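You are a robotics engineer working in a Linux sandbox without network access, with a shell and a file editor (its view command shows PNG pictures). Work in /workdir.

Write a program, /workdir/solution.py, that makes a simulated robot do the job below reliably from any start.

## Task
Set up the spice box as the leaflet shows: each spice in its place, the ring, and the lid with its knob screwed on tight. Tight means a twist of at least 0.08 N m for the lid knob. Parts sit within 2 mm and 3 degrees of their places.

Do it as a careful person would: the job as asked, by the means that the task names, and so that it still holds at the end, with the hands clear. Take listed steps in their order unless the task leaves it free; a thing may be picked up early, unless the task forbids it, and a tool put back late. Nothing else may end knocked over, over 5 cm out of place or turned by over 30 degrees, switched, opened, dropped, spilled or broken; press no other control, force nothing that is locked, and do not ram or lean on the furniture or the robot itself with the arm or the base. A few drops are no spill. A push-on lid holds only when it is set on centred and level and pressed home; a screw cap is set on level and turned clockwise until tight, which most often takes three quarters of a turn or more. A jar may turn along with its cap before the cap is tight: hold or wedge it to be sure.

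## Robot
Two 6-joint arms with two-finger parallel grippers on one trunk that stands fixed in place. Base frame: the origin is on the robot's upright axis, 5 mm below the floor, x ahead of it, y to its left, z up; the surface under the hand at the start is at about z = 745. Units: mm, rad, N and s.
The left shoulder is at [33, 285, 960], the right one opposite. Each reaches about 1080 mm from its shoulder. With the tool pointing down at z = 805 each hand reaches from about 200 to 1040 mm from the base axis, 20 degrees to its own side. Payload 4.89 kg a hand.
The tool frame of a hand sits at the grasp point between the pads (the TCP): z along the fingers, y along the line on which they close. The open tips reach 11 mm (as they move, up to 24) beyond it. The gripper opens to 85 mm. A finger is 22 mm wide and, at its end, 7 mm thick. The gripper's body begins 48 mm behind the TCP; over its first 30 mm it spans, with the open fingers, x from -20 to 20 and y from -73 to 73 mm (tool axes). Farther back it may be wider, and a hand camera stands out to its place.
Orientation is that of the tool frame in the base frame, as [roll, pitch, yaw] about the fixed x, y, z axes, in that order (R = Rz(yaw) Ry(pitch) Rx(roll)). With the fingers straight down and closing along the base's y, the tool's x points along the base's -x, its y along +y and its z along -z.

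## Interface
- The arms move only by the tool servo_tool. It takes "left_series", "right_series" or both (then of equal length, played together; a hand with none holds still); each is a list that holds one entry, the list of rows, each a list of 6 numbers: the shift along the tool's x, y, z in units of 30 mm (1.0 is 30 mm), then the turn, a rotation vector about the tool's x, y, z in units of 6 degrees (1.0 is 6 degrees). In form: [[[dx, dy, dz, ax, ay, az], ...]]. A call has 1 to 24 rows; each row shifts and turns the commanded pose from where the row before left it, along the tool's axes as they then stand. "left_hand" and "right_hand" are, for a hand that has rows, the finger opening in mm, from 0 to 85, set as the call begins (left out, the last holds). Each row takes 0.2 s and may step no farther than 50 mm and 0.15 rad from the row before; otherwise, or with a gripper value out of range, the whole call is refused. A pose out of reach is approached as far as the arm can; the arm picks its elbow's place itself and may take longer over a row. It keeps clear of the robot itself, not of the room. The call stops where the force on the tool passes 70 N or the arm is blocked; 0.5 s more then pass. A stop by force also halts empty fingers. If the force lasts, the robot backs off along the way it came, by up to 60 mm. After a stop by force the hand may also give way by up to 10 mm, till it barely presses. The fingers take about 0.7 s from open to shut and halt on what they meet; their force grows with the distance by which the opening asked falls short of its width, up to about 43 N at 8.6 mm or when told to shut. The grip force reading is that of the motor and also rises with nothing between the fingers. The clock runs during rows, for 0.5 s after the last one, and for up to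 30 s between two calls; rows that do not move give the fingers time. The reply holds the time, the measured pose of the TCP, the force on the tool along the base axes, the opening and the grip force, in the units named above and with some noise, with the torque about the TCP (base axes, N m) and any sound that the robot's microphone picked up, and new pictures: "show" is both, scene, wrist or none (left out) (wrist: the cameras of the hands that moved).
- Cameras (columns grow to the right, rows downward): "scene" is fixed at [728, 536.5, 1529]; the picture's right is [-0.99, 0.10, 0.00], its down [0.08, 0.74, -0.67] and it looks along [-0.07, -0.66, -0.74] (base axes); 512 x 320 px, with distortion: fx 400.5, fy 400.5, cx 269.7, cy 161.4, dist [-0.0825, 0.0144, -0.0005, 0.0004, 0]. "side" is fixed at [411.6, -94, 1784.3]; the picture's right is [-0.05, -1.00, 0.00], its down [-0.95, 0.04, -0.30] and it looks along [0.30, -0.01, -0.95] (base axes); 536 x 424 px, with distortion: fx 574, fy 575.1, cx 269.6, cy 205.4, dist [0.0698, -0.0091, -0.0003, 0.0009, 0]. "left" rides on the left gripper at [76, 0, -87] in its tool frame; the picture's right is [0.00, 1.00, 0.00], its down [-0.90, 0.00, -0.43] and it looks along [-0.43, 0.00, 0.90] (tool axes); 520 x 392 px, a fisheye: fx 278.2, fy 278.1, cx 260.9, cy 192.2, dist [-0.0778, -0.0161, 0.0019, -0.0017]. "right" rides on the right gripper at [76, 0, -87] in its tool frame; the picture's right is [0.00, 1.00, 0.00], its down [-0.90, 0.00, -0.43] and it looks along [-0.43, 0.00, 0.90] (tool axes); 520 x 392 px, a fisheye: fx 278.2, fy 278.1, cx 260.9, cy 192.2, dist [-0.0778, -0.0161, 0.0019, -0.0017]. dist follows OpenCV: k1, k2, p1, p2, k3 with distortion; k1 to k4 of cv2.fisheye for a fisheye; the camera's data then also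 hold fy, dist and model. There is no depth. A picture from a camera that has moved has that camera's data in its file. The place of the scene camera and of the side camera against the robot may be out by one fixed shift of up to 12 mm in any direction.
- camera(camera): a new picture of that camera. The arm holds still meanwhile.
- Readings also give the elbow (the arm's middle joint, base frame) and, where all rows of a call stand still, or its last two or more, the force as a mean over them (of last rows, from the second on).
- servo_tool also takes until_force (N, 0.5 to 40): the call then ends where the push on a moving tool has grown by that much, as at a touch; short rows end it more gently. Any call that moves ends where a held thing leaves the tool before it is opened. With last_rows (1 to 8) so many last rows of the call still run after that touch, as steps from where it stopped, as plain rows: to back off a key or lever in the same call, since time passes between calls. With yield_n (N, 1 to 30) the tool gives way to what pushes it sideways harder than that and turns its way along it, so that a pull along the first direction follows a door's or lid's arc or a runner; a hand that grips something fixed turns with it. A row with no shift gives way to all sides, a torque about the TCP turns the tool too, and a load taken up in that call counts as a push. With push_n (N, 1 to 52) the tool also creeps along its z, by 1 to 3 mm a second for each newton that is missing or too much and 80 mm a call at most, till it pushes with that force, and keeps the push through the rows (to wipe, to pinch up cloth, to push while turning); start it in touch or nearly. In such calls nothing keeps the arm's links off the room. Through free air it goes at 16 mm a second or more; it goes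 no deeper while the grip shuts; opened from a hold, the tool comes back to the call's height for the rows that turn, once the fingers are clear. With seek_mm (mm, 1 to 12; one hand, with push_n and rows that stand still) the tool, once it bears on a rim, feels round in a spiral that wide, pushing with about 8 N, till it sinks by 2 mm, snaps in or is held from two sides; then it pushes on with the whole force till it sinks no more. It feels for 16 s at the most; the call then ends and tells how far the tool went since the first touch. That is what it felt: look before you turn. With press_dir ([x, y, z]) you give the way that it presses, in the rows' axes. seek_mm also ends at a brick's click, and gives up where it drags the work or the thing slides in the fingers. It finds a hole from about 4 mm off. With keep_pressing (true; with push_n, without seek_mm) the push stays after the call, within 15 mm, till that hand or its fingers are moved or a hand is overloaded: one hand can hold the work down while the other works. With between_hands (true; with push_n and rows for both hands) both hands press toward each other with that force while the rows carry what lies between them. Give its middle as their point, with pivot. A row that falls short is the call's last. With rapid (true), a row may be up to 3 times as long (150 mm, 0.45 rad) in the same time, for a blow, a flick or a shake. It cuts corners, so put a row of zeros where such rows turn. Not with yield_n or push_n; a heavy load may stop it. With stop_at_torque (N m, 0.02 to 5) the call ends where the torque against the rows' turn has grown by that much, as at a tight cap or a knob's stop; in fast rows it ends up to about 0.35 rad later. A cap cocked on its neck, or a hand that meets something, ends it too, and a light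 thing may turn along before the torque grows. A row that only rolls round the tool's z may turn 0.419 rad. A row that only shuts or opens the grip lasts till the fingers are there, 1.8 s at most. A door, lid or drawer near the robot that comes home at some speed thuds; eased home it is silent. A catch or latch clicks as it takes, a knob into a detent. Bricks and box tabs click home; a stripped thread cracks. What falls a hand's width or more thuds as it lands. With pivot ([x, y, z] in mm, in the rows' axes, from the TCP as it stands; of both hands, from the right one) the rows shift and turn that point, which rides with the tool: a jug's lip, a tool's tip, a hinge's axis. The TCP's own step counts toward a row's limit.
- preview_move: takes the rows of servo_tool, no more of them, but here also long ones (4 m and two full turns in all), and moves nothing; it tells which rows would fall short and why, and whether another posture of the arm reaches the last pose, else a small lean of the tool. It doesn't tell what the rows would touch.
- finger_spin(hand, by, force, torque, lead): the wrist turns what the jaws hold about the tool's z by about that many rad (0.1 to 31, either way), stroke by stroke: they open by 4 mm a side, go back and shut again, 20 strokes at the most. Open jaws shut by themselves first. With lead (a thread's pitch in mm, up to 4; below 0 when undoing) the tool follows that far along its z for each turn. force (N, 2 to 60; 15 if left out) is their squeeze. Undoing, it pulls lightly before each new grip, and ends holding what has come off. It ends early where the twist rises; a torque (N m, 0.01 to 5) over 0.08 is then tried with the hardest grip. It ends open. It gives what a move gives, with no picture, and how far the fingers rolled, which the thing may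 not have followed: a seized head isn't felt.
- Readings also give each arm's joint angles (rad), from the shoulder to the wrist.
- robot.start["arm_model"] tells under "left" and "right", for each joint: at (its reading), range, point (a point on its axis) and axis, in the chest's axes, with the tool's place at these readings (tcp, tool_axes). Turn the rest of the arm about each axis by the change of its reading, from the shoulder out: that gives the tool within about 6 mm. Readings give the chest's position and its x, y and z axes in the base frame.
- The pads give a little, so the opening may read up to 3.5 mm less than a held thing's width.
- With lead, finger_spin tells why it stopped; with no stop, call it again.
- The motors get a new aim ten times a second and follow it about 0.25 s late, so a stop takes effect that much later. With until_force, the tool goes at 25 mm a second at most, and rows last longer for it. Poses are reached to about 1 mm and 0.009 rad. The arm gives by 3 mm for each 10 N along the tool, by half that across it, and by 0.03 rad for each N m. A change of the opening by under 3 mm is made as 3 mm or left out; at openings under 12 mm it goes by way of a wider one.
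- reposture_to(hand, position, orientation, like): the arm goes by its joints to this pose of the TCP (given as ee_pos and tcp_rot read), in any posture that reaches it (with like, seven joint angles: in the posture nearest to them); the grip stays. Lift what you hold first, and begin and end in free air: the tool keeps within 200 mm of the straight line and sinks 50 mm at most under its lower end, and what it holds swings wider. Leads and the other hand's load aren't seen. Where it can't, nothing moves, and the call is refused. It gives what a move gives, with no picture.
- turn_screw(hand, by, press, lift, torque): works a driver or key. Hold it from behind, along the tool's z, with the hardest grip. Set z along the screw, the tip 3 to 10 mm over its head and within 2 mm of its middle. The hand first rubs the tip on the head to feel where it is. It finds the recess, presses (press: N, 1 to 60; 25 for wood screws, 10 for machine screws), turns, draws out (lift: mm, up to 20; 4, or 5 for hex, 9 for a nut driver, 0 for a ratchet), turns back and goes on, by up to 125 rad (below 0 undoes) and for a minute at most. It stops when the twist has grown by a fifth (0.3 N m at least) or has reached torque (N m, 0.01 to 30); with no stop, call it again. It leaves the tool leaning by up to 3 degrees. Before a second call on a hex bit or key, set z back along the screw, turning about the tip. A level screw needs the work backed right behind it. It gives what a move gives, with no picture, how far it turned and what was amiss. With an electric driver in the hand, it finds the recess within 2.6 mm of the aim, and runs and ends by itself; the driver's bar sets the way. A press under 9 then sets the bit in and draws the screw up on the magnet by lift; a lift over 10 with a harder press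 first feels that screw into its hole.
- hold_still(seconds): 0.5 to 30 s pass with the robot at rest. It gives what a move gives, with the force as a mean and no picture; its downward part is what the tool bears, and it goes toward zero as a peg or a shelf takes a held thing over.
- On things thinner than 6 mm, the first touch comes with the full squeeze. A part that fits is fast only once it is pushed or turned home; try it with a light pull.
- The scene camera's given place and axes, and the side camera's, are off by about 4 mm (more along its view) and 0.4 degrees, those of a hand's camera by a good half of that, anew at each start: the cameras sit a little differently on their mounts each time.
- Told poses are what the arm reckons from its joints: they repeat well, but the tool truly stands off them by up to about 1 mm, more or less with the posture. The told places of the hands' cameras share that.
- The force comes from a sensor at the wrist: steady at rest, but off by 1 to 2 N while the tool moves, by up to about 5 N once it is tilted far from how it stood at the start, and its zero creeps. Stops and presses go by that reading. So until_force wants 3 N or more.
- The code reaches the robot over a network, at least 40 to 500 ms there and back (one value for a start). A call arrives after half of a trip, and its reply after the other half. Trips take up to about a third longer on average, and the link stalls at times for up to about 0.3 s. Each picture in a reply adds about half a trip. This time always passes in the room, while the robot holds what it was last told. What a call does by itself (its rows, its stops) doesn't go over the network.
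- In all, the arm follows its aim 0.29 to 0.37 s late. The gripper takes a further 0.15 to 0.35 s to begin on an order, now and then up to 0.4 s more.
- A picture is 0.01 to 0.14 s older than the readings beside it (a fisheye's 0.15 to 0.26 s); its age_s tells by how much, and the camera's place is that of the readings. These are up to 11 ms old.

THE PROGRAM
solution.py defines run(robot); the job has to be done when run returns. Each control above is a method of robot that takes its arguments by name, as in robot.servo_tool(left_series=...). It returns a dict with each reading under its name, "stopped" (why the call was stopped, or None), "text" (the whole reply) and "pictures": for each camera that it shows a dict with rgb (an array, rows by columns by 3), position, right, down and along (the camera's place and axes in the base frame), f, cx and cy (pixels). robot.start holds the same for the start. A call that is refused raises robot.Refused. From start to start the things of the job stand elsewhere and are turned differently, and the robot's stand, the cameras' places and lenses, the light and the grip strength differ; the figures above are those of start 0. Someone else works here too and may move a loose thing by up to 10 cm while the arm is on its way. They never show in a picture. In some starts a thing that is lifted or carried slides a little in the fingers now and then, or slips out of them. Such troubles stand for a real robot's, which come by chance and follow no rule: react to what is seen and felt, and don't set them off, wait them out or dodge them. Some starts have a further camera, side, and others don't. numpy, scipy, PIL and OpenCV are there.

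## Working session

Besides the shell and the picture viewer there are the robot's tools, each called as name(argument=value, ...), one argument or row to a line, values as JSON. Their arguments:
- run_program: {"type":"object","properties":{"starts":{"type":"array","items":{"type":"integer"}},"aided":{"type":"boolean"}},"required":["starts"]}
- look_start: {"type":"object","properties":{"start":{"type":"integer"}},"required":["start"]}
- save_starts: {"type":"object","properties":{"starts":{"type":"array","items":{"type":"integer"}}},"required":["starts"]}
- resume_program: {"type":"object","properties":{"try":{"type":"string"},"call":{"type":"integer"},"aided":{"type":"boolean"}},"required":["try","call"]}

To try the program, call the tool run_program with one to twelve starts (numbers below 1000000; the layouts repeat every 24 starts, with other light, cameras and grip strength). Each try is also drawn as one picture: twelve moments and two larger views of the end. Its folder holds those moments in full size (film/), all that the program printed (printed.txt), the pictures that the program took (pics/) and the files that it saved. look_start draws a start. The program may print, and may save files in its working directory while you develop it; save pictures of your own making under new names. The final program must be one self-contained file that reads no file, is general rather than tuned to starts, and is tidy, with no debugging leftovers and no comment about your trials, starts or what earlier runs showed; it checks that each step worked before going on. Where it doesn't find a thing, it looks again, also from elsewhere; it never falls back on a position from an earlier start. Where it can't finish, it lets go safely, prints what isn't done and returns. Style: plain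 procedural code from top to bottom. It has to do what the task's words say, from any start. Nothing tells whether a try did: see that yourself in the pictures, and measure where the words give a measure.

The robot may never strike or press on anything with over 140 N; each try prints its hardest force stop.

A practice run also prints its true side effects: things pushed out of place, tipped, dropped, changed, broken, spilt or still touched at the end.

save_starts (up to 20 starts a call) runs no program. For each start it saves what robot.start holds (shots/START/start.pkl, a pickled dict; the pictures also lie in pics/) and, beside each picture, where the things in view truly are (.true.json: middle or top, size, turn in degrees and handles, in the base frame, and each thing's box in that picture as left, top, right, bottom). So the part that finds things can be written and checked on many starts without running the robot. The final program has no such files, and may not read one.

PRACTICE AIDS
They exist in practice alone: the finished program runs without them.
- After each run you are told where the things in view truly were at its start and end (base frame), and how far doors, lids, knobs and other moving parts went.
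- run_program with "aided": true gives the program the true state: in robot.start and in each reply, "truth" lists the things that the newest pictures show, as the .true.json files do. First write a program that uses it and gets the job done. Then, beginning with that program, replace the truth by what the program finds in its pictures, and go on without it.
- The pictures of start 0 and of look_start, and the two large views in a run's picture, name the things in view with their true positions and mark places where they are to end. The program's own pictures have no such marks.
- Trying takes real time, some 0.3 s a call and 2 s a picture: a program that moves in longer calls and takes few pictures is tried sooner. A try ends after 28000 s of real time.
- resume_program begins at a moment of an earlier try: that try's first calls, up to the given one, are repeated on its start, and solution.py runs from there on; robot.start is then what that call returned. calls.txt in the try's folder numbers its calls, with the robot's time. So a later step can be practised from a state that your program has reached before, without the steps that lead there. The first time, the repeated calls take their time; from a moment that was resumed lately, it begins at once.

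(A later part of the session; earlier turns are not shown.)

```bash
        views = [look_at(hand, target, 220, 0.5 * bearing(hand, target)) for target in targets]
        for tin in search(views, 'tin', [grid(targets[1], (280, 420), 8, np.arange(775, 840, 8))]):
            S['things']['tin'], S['worker'] = tin, 'left' if tin[1] > 50 else 'right'
            views = support(views, SKETCH['tin'], tin[None])[0] > 0.3 and calibrate(S['worker'], 'tin')
            if views:
                tin = S['things']['tin']
                tin[5] = tin_turn(views, tin, 0.0, 30)
                S['board'] = (tin[:3] - PARTS['tin']['height'] * UP, tin[5])
                return True
    return False


def update_base(views, name, pose):
    """Notes a new pose of the tin, or of the ring or lid on it, for the tin and all that sits in it."""
    tin = S['things']['tin']
    moved = np.hypot(*(pose[:2] - S['things'][name][:2])) > 3
    if name == 'tin':
        tin = np.r_[pose[:5], tin_turn(views, pose, tin[5], 180 if moved else 3)]
    else:
        tin = np.r_[pose[:2], tin[2:]]
    S['things']['tin'] = tin
    for other in STEPS:
        if other in S['done']:
            S['things'][other] = place_of(other)
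    S['things'][name] = tin if name == 'tin' else pose


def seated(name, slack=1.0):
    """Whether a part lies in its place; what it can have shifted unseen, or is hard to measure, gets more room."""
    across, height, lean = {'cup': (2.2, 1.8, 3.0), 'ring': (6, 1.8, 1.0), 'lid': (6, 2.5, 1.5), 'knob': (4, 5.5, 9)}[kind_of(name)]
    error = (S['things'][name] - place_of(name)) / slack
    return np.hypot(*error[:2]) < across and abs(error[2]) < height and np.degrees(np.hypot(*error[3:5])) < lean


def survey(again):
    """Looks along the board and finds all parts that are not covered; each time from slightly other places."""
    hand, things, done = S['worker'], S['things'], S['done']
    views = []
    for k, y in enumerate(np.linspace(-360, 360, 7) * SIDE[hand]):
        target = on_board(130 if (k + again) % 2 == 0 else -20, y + 30 * (again % 3 - 1) * bool(again), 30)
        views.append(look_at(hand, target, 210, 0.6 * bearing(hand, target)))
    middle, level = on_board(50, 0), S['board'][0][2]

    def find(kind, step, shapes, count=1):
        grids = [grid(middle, (300, 520), step, [level + height], lean) for height, lean in shapes]
        if kind == 'knob':
            for other in [name for name in things if name not in ('knob', 'ring', 'lid', 'tin')]:
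                grids = [poses[np.hypot(*(poses[:, :2] - things[other][:2]).T) > 30] for poses in grids]
        poses = search(views, kind, grids, count)
        return [pose for pose in poses if support(views, SKETCH[kind], pose[None])[0] > 0.36]

    base = 'lid' if 'lid' in done else 'ring' if 'ring' in done else 'tin'
    for pose in find(base, 7, [(things[base][2] - level, (0, 0))]):
        update_base(views, base, pose)
    if base == 'tin':
        cups = find('cup', 5, [(40, (0, 0)), (29, (0, 0))] + [(33, 0.33 * spoke(k * np.pi / 2)) for k in range(4)], 9)
        things.update(name_cups(views, cups) if cups else {})
        done.difference_update([name for name in SEATS if name in done and not seated(name, 4)])
    for kind, step, heights in (('ring', 7, (12, 3, 60)), ('lid', 7, (19, 10, 65)), ('knob', 4, (25, 90))):
        if kind not in done:
            for pose in find(kind, step, [(height, (0, 0)) for height in heights]):
                things[kind] = pose


def inspect(hand, name):
    """Measures a part from close by, and the tin with it where the part is a cup in the tin."""
    pose = S['things'][name]
    if hand not in S['mount'] and not calibrate(hand, name):
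        return False
    yaw = 0.5 * bearing(hand, pose)
    views = [look_at(hand, pose[:3], 135, yaw, aside=45), look_at(hand, pose[:3], 95, yaw)]
    pose = fit(views, kind_of(name), S['things'][name])
    if pose is None:
        return False
    if name in SEATS and np.hypot(*(pose[:2] - S['things']['tin'][:2])) < PARTS['tin']['outer']:
        tin = fit(views, 'tin', S['things']['tin'])
        if tin is None:
            return False
        update_base(views, 'tin', tin)
    S['things'][name] = pose
    return True


# ---- Taking and setting down ----

def seat_approach(name):
    """The tool's yaw that puts the fingers either side of a cup along the tin's wall, and their outward shift."""
    if SEATS.get(name) is None:
        return None, 0.0
    angle = S['things']['tin'][5] + np.radians(SEATS[name])
    yaw = (angle + np.pi / 2) % np.pi - np.pi / 2
    return yaw, -4.0 * np.cos(angle - yaw)


def plan_grasp(hand, name):
    """The grasp with the least lean and the most room; a direct one serves to set the part in its place."""
    part, pose, tin = PARTS[kind_of(name)], S['things'][name], S['things']['tin']
    best = dict(cost=np.inf, hand=hand)
    reference = (tin[5] + np.pi / 6) % (np.pi / 3) - np.pi / 6
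    for yaw in reference + np.radians(np.arange(-90, 91, 10)):
        upright = tilt(pose) @ turn(yaw * UP) @ DOWN
        for aside in {part['aside'], -part['aside']}:
            for lean in range(0, 46, 3):
                direct = hand == S['worker'] and lean <= 3
                tool = upright @ turn([0, -np.radians(lean), 0])
                pinch = pose[:3] + upright @ [seat_approach(name)[1] * direct, aside, part['depth'] - 7]
                if name == 'ring' and np.hypot(*(pinch[:2] - tin[:2])) < PARTS['tin']['outer'] + 10:
                    pinch[2] = max(pinch[2], tin[2] + 7.8)
                tcp = pinch - (tip_reach(part['width']) - 7) * tool[:, 2]
                if reachable(hand, tcp, tool) and reachable(hand, tcp - 70 * tool[:, 2], tool):
                    break
            else:
                continue
            for opening in part['openings']:
                gap = clearance(gripper_points(tcp, tool, opening), name, pose)
                cost = (lean + 30 * (not direct) + 60 * abs(tool[2, 1]) + 3 * abs(yaw - reference) + 2 * max(8 - gap, 0)
                        + 20 * max(1 - gap, 0) + 0.3 * (part['openings'][0] - opening) + 0.01 * SIDE[hand] * -tcp[1] * bool(aside))
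                if cost < best['cost']:
                    best = dict(cost=cost, hand=hand, tcp=tcp, tool=tool, yaw=yaw, opening=opening, direct=direct)
    return best


def note_held(hand, name, pose):
    """Keeps where a held part's top and axis lie in the tool's axes."""
    tcp, tool = measured(hand)
    S['held'] = dict(hand=hand, name=name, offset=(pose[:3] - tcp) @ tool, axis=tilt(pose)[:, 2] @ tool)


def holding():
    held = S['held']
    return -3.8 < S['reading'][held['hand'] + '_opening'] - PARTS[kind_of(held['name'])]['width'] < 2.5


def let_go(hand, opening):
    """Opens the fingers a little and draws them up and away."""
    servo(hand, [STILL] * 2, opening)
    S['held'] = None
    S['aim'].pop(hand, None)
    tcp, tool = measured(hand)
    move(hand, [(tcp - 30 * tool[:, 2], tool, 8), (tcp - 30 * tool[:, 2] + 45 * UP, tool, 25)])


def grasp(name, plan):
    hand, tcp, tool, part = plan['hand'], plan['tcp'], plan['tool'], PARTS[kind_of(name)]
    travel(hand, tcp - tool[:, 2] * max(on_board(0, 0, 105)[2] - tcp[2], 45), tool, plan['opening'])
    left = feel(hand, tcp, tool, 6)
    if S['reading']['stopped']:
        move(hand, [(measured(hand)[0] + UP, tool, 2)])
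    if left < 3:
        servo(hand, [STILL] * 2, max(part['width'] - 12, 0))
        note_held(hand, name, S['things'][name])
        S['held']['offset'][1] = np.copysign(part['aside'], S['held']['offset'][1])
        if holding():
            return True
    let_go(hand, plan['opening'])
    return False


def see_held():
    """Measures how the part lies in the fingers now; gives the view with that part masked out."""
    held = S['held']
    hand, kind = held['hand'], kind_of(held['name'])
    view = take_view(hand)
    tcp, tool = measured(hand)
    guess = np.r_[tcp + tool @ held['offset'], swing(UP, tool @ held['axis'])[:2], 0.0]
    pose = fit([view], kind, guess, 3.0, min(PARTS[kind]['lean'], 0.05))
    if pose is not None:
        note_held(hand, held['name'], pose)
    blank_part(view, kind, guess if pose is None else pose)
    return view


def hand_pose(place, yaw):
    """The TCP and attitude that bring the held part to a pose."""
    held = S['held']
    tool = tilt(place) @ turn(yaw * UP) @ DOWN @ turn(swing(held['axis'], -UP))
    return place[:3] - tool @ held['offset'], tool


def hover(tcp, tool, above=0.0):
    """Carries the held part to over a pose; tells whether it is still held."""
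    travel(S['held']['hand'], np.r_[tcp[:2], on_board(0, 0, CARRY_HEIGHT + above)[2]], tool)
    return holding()


def set_aside():
    """Stands the held part upright on a free spot of the board, within easy reach of the working hand."""
    hand, name = S['held']['hand'], S['held']['name']
    part = PARTS[kind_of(name)]
    rim = circle(part['outer'], -part['height'], 16)[:, :3]
    spots = []
    for x in range(-70, 171, 20):
        for y in range(-320, 321, 20):
            place = np.r_[on_board(x, y, part['height']), 0, 0, 0]
            if not reachable(S['worker'], place[:3] + [25, 0, 80], DOWN):
                continue
            for yaw in bearing(hand, place) + np.array([0, -0.5, 0.5]):
                tcp, tool = hand_pose(place, yaw)
                if reachable(hand, tcp + 90 * UP, tool):
                    points = np.vstack([gripper_points(tcp, tool, part['release']), rim + place[:3]])
                    inside = np.hypot(*(place[:2] - S['things']['tin'][:2])) < PARTS['tin']['outer']
                    gap = min(clearance(points, name, place), 30) - 100 * inside
                    spots.append((0.02 * np.linalg.norm(tcp - measured(hand)[0]) - gap, place, yaw))
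    spots.sort(key=lambda spot: spot[0])
    for _ in range(3):
        if not spots:
            break
        _, place, yaw = spots[0]
        if not hover(*hand_pose(place, yaw)):
            break
        see_held()
        tcp, tool = hand_pose(place, yaw)
        if not hover(tcp, tool):
            break
        if feel(hand, tcp, tool, 12, 16) < 8 or not holding():
            S['things'][name] = place
            break
        spots = [spot for spot in spots if np.linalg.norm(spot[1] - place) > 80]
    kept = holding()
    let_go(hand, part['release'] + 4)
    return kept


def see_base(view, name):
    """Finds the part that the held one goes on, also if it has been moved."""
    pose = fit([view], name, S['things'][name])
    if pose is None:
        last = S['things'][name]
        for guess in search([view], name, [grid(last, (130, 130), 5, [last[2], last[2] - 10])]):
            pose = fit([view], name, guess)
    if pose is not None:
        update_base([view], name, pose)
    return pose is not None


def set_in(yaw):
    """Carries the held part over its place, aims it by what the camera sees of both, and lowers it in."""
    hand, name = S['held']['hand'], S['held']['name']
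    part = PARTS[kind_of(name)]
    above = 0
    for _ in range(6):
        if seat_approach(name)[0] is not None:
            yaw = seat_approach(name)[0]
        if not hover(*hand_pose(place_of(name), yaw), above):
            break
        found = see_base(see_held(), part['base'])
        tcp, tool = hand_pose(place_of(name), yaw)
        close = found and not above and np.hypot(*(tcp - measured(hand)[0])[:2]) < 12
        above = 0 if found else 70
        if not close:
            continue
        if not hover(tcp, tool):
            break
        left = feel(hand, tcp, tool, 20 if name == 'lid' else 12, 4)
        if name == 'knob' and part['early'] < left < 12 and holding():
            servo(hand, [STILL] * 2, push_n=8, seek_mm=4)
            left = measured(hand)[0][2] - tcp[2]
        if left < part['early'] or not holding():
            S['things'][name] = place_of(name)
            let_go(hand, part['release'])
            return True
    if holding():
        set_aside()
    else:
        let_go(hand, part['release'])
    return False


def put_in_place(name):
    """Brings one part to its place, looking before each grasp and after each release."""
    for attempt in range(12):
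        if name in S['things']:
            hand = min((plan_grasp(hand, name) for hand in SIDE), key=lambda plan: plan['cost'])['hand']
            if inspect(hand, name):
                if seated(name):
                    return True
                plan = plan_grasp(hand, name)
                if plan['cost'] < np.inf and grasp(name, plan) and (set_in(plan['yaw']) if plan['direct'] else set_aside()):
                    continue
        survey(attempt + 1)
    return False


def tighten():
    """Screws the knob down stroke by stroke. Pushing on it holds the lid against turning along."""
    hand, part = S['worker'], PARTS['knob']
    tcp = np.r_[S['things']['lid'][:2], S['things']['knob'][2] - part['depth'] + tip_reach(part['width'])]
    start = turn((S['reading'][hand + '_joint angles'][0] + np.radians(150)) * UP) @ DOWN
    travel(hand, tcp + 45 * UP, start, part['release'])
    if feel(hand, tcp, start, 6) > 3:
        let_go(hand, part['release'])
        return False
    tight = False
    for _ in range(8):
        servo(hand, [STILL] * 2, part['width'] - 12)
        if abs(S['reading'][hand + '_opening'] - part['width']) > 3.5:
            break
        servo(hand, [STILL] * 3, push_n=11)
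        idle = S['reading'][hand + '_ft_torque'][2]
        if servo(hand, [[0, 0, 0, 0, 0, 12.25 / 6]] * 24, push_n=11, stop_at_torque=0.15):
            servo(hand, [[0, 0, 0, 0, 0, 2 / 6]] * 2 + [STILL] * 2, push_n=12, keep_pressing=True)
            tight = S['reading'][hand + '_ft_torque'][2] - idle > TIGHT
        servo(hand, [[0, 0, -0.1, 0, 0, 0], STILL], part['release'])
        if tight:
            break
        rolled = Rotation.from_matrix(start.T @ measured(hand)[1]).as_rotvec()[2]
        rolled = np.degrees((rolled + 0.3) % (2 * np.pi) - 0.3)
        servo(hand, [[0, 0, 0, 0, 0, float(-rolled / 16 / 6)]] * 16)
        S['aim'].pop(hand, None)
        move(hand, [(tcp, start, 10)], rest=1)
    let_go(hand, part['release'])
    return tight


def run(robot):
    S.clear()
    S.update(robot=robot, reading=robot.start, aim={}, parked=set(), mount={}, things={}, done=set(), held=None, board=None)
    tight = False
    if find_tin():
        survey(0)
        for _ in range(2 * len(STEPS)):
            waiting = [name for name in STEPS if name not in S['done']]
            if not waiting or not put_in_place(waiting[0]):
                break
            S['done'].add(waiting[0])
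        if 'knob' in S['done']:
            tight = inspect(S['worker'], 'lid') and tighten()
            inspect(S['worker'], 'knob')
            inspect(S['worker'], 'lid')
    for hand in SIDE:
        park(hand)
    missing = [name for name in STEPS if name not in S['done']] + ['tightening the knob'] * (not tight)
    print('Not done: ' + ', '.join(missing) if missing else 'The spice box is set up.')
E
cat > dev/hook.py <<'E'


# ======== dev hook ========
import pickle as _pk, time as _tm
np.set_printoptions(precision=2, suppress=True, linewidth=200)
_L = {'f': None, 'n': 0, 'depth': 0, 'truth': {}, 'calls': 0}
_TN = {'tin': 'spice tin', 'ring': 'sealing ring', 'lid': 'glazed lid', 'knob': 'lid knob'}
def _log(*a):
    if _L['f'] is None: _L['f'] = open('log.txt', 'w')
    print('%6.1f c%d %s' % (S.get('reading', {}).get('t', 0), _L['calls'], '  ' * _L['depth']), *a, file=_L['f'], flush=True)
def _p(p): return 'None' if p is None else '[%.1f %.1f %.1f | %.1f %.1f %.1f]' % (*p[:3], *np.degrees(p[3:]))
def _t(name):
    t = _L['truth'].get(_TN.get(name, name + ' cup'))
    return '' if t is None else 'TRUE %s top %s tilt %s yaw %s' % (t['centre'], t['foot_top_z'][1], t['tilt'], t['yaw'])
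def _wrap(name, before=None, after=None):
    f = globals()[name]
    def g(*a, **k):
        if before: _log(name, before(*a, **k))
        _L['depth'] += 1
        try: r = f(*a, **k)
        finally: _L['depth'] -= 1
        if after: _log(name, '->', after(r, *a, **k))
        return r
    globals()[name] = g
class _Robot:
    def __init__(s, r): s.r = r; s.start = r.start; s.Refused = r.Refused
    def camera(s, **k):
        r = s.r.camera(**k); _L['n'] += 1; _L['calls'] += 1; h = k['camera']
        t = r.get('truth') or []
        if isinstance(t, dict): t = t['things']
        _L['truth'].update({x['name']: x for x in t})
        d = dict(r); d['state'] = {k: v for k, v in S['reading'].items() if k != 'pictures'}
        d['S'] = {k: v for k, v in S.items() if k not in ('robot', 'reading')}
        _pk.dump(d, open('v%03d.pkl' % _L['n'], 'wb'))
        _log('pic', _L['n'], h, np.array(S['reading'][h + '_ee_pos']))
        return r
    def servo_tool(s, **k):
        r = s.r.servo_tool(**k); _L['calls'] += 1; h = 'left' if 'left_series' in k else 'right'
        x = [l for l in r['text'].split('\n') if l and not l.startswith(('left', 'right', 'chest', 't:', 'truth'))]
        o = {a: b for a, b in k.items() if 'series' not in a}
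        if r['stopped'] or set(o) - {h + '_hand'} or any('sound' in l or 'hear' in l for l in x) or (h + '_hand' in o and not np.any(k[h + '_series'])):
            _log('servo', h[0], o, np.array(r[h + '_ee_pos']), 'yaw %.0f' % np.degrees(r[h + '_tcp_rot'][2] % (2 * np.pi) - np.pi), 'F', r[h + '_ft_force'], 'T', r[h + '_ft_torque'], 'op', r[h + '_opening'], r[h + '_grip_force'], 'STOP ' + r['stopped'][:90] if r['stopped'] else '', [l[:200] for l in x if not r['stopped'] or r['stopped'] not in l])
        return r
_wrap('fit', None, lambda r, v, k, g, *a: '%s %s from %s sup %s' % (k, _p(r), _p(g), '' if r is None else [round(float(support([w], SKETCH[k], r[None])[0]), 2) for w in v]))
_wrap('calibrate', lambda h, n: (h, n), lambda r, h, n: (bool(r), S['mount'].get(h)))
_wrap('survey', lambda a: a, lambda r, a: ''.join('\n            %s %s %s' % (n, _p(p), _t(n)) for n, p in S['things'].items()))
_wrap('inspect', lambda h, n: (h, n), lambda r, h, n: '%s %s %s' % (r, _p(S['things'][n]), _t(n)))
_wrap('seated', None, lambda r, n, *a: '%s %s err %s' % (n, r, _p(S['things'][n] - place_of(n))))
_wrap('grasp', lambda n, p: '%s %s cost %.1f yaw %.0f op %d direct %s tcp %s z %s' % (n, p['hand'], p['cost'], np.degrees(p['yaw']), p['opening'], p['direct'], p['tcp'], p['tool'][:, 2]), lambda r, n, p: (r, S['held'] and (S['held']['offset'], S['held']['axis'])))
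_wrap('see_held', None, lambda r: '%s %s op %s %s' % (S['held']['offset'], S['held']['axis'], S['reading'][S['held']['hand'] + '_opening'], _t(S['held']['name'])))
_wrap('see_base', None, lambda r, v, n: '%s %s %s' % (r, _p(S['things'][n]), _t(n)))
_wrap('feel', None, lambda r, h, g, *a: 'left %.1f xy %s' % (r, measured(h)[0][:2] - g[:2]))
for _n in ('set_in', 'set_aside', 'tighten', 'find_tin'): _wrap(_n, lambda *a: '', lambda r, *a: r)
_wrap('put_in_place', lambda n: n.upper(), lambda r, n: (n, r))
_run = run
def run(robot):
    _run(_Robot(robot))
E
cat > dev/build.sh <<'E'
#!/bin/bash
cd /workdir; cat dev/main.py dev/hook.py $@ > solution.py; python -c "import solution" && echo built
E
chmod +x dev/build.sh; dev/build.sh
```

```text
built
```

run_program(
  starts=[34,26],
  aided=true,
)

```text
start 34: the program ran to its end; ended at 1346 s after 715 calls; force stops 0; side effects: none; picture: runs/011_start34/film.png
truly, at the start (base frame, mm): spice tin middle [678.0, -89.0, 776.0], turned -90.0 degrees; salt cup middle [847.0, 135.0, 769.0], turned 90.0 degrees; turmeric cup middle [846.0, -35.0, 769.0], turned 90.0 degrees; mustard cup middle [844.0, -290.0, 769.0], turned 90.0 degrees; chilli cup middle [848.0, 220.0, 769.0], turned 90.0 degrees; coriander cup middle [878.0, -418.0, 769.0], turned 109.0 degrees; cardamom cup middle [847.0, 50.0, 769.0], turned 90.0 degrees; clove cup middle [830.0, -177.0, 769.0], turned -173.0 degrees; sealing ring middle [657.0, 188.0, 756.0], turned 37.0 degrees; glazed lid middle [676.0, -354.0, 767.0], turned 89.0 degrees; lid knob middle [824.0, -107.0, 764.0], turned -80.0 degrees; napkin middle [781.0, 399.0, 766.0], its own corners [[904.0, 357.0, 741.0], [782.0, 387.0, 741.0], [715.0, 344.0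, 741.0], [808.0, 501.0, 743.0]], 20% lying open; spice board middle [730.0, -89.0, 745.0], turned -90.0 degrees; pump cover middle [571.0, 616.0, 753.0], turned 90.0 degrees
truly, at the end (base frame, mm): spice tin middle [678.0, -89.0, 776.0], turned -90.0 degrees; salt cup middle [679.0, -89.0, 773.0], turned 39.0 degrees; turmeric cup middle [743.0, -89.0, 773.0], turned 90.0 degrees; mustard cup middle [711.0, -34.0, 773.0], turned 150.0 degrees; chilli cup middle [647.0, -34.0, 773.0], turned 36.0 degrees; coriander cup middle [614.0, -89.0, 773.0], turned 108.0 degrees; cardamom cup middle [647.0, -144.0, 773.0], turned 100.0 degrees; clove cup middle [711.0, -144.0, 773.0], turned 148.0 degrees; sealing ring middle [677.0, -89.0, 801.0], turned 33.0 degrees; glazed lid middle [608.0, -308.0, 767.0], turned -161.0 degrees; lid knob middle [824.0, -107.0, 764.0], turned -80.0 degrees; napkin middle [781.0, 399.0, 766.0], its own corners [[904.0, 357.0, 741.0], [782.0, 387.0, 741.0], [715.0, 344.0, 741.0], [808.0, 501.0, 743.0]], 20% lying open
Not done: lid, knob, tightening the knob

start 26: the program ran to its end; ended at 1109 s after 670 calls; force stops 0; side effects: none; picture: runs/011_start26/film.png
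truly, at the start (base frame, mm): spice tin middle [652.0, -285.0, 775.0], turned -104.0 degrees; salt cup middle [947.0, -44.0, 765.0], turned -117.0 degrees; turmeric cup middle [827.0, -271.0, 768.0], turned 76.0 degrees; mustard cup middle [767.0, -519.0, 768.0], turned 76.0 degrees; chilli cup middle [871.0, -14.0, 768.0], turned 77.0 degrees; coriander cup middle [722.0, -605.0, 768.0], turned -7.0 degrees; cardamom cup middle [848.0, -188.0, 768.0], turned 76.0 degrees; clove cup middle [787.0, -436.0, 768.0], turned 76.0 degrees; sealing ring middle [709.0, -52.0, 755.0], turned 76.0 degrees; glazed lid middle [595.0, -518.0, 766.0], turned 76.0 degrees; lid knob middle [794.0, -376.0, 763.0], turned 162.0 degrees; spice board middle [702.0, -297.0, 744.0], turned -104.0 degrees; spice box leaflet middle [956.0, -359.0, 872.0], turned -104.0 degrees; napkin middle [862.0, 167.0, 765.0], its own corners [[973.0, 99.0, 740.0], [860.0, 155.0, 740.0], [786.0, 128.0, 740.0], [911.0, 260.0, 742.0]], 20% lying open
truly, at the end (base frame, mm): spice tin middle [652.0, -285.0, 775.0], turned -104.0 degrees; salt cup middle [652.0, -285.0, 772.0], turned -104.0 degrees; turmeric cup middle [715.0, -300.0, 772.0], turned 76.0 degrees; mustard cup middle [697.0, -238.0, 772.0], turned 136.0 degrees; chilli cup middle [634.0, -224.0, 772.0], turned 16.0 degrees; coriander cup middle [590.0, -270.0, 772.0], turned -7.0 degrees; cardamom cup middle [608.0, -330.0, 772.0], turned 137.0 degrees; clove cup middle [671.0, -347.0, 772.0], turned 47.0 degrees; sealing ring middle [652.0, -285.0, 800.0], turned 76.0 degrees; glazed lid middle [668.0, -515.0, 766.0], turned -53.0 degrees; lid knob middle [794.0, -376.0, 763.0], turned 162.0 degrees; pump impeller middle [622.0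, 444.0, 755.0], turned 97.0 degrees; pump cover middle [705.0, 425.0, 752.0], turned 77.0 degrees; spice board middle [703.0, -297.0, 744.0], turned -104.0 degrees; spray arm middle [667.0, 639.0, 747.0], turned -103.0 degrees
Not done: lid, knob, tightening the knob
```

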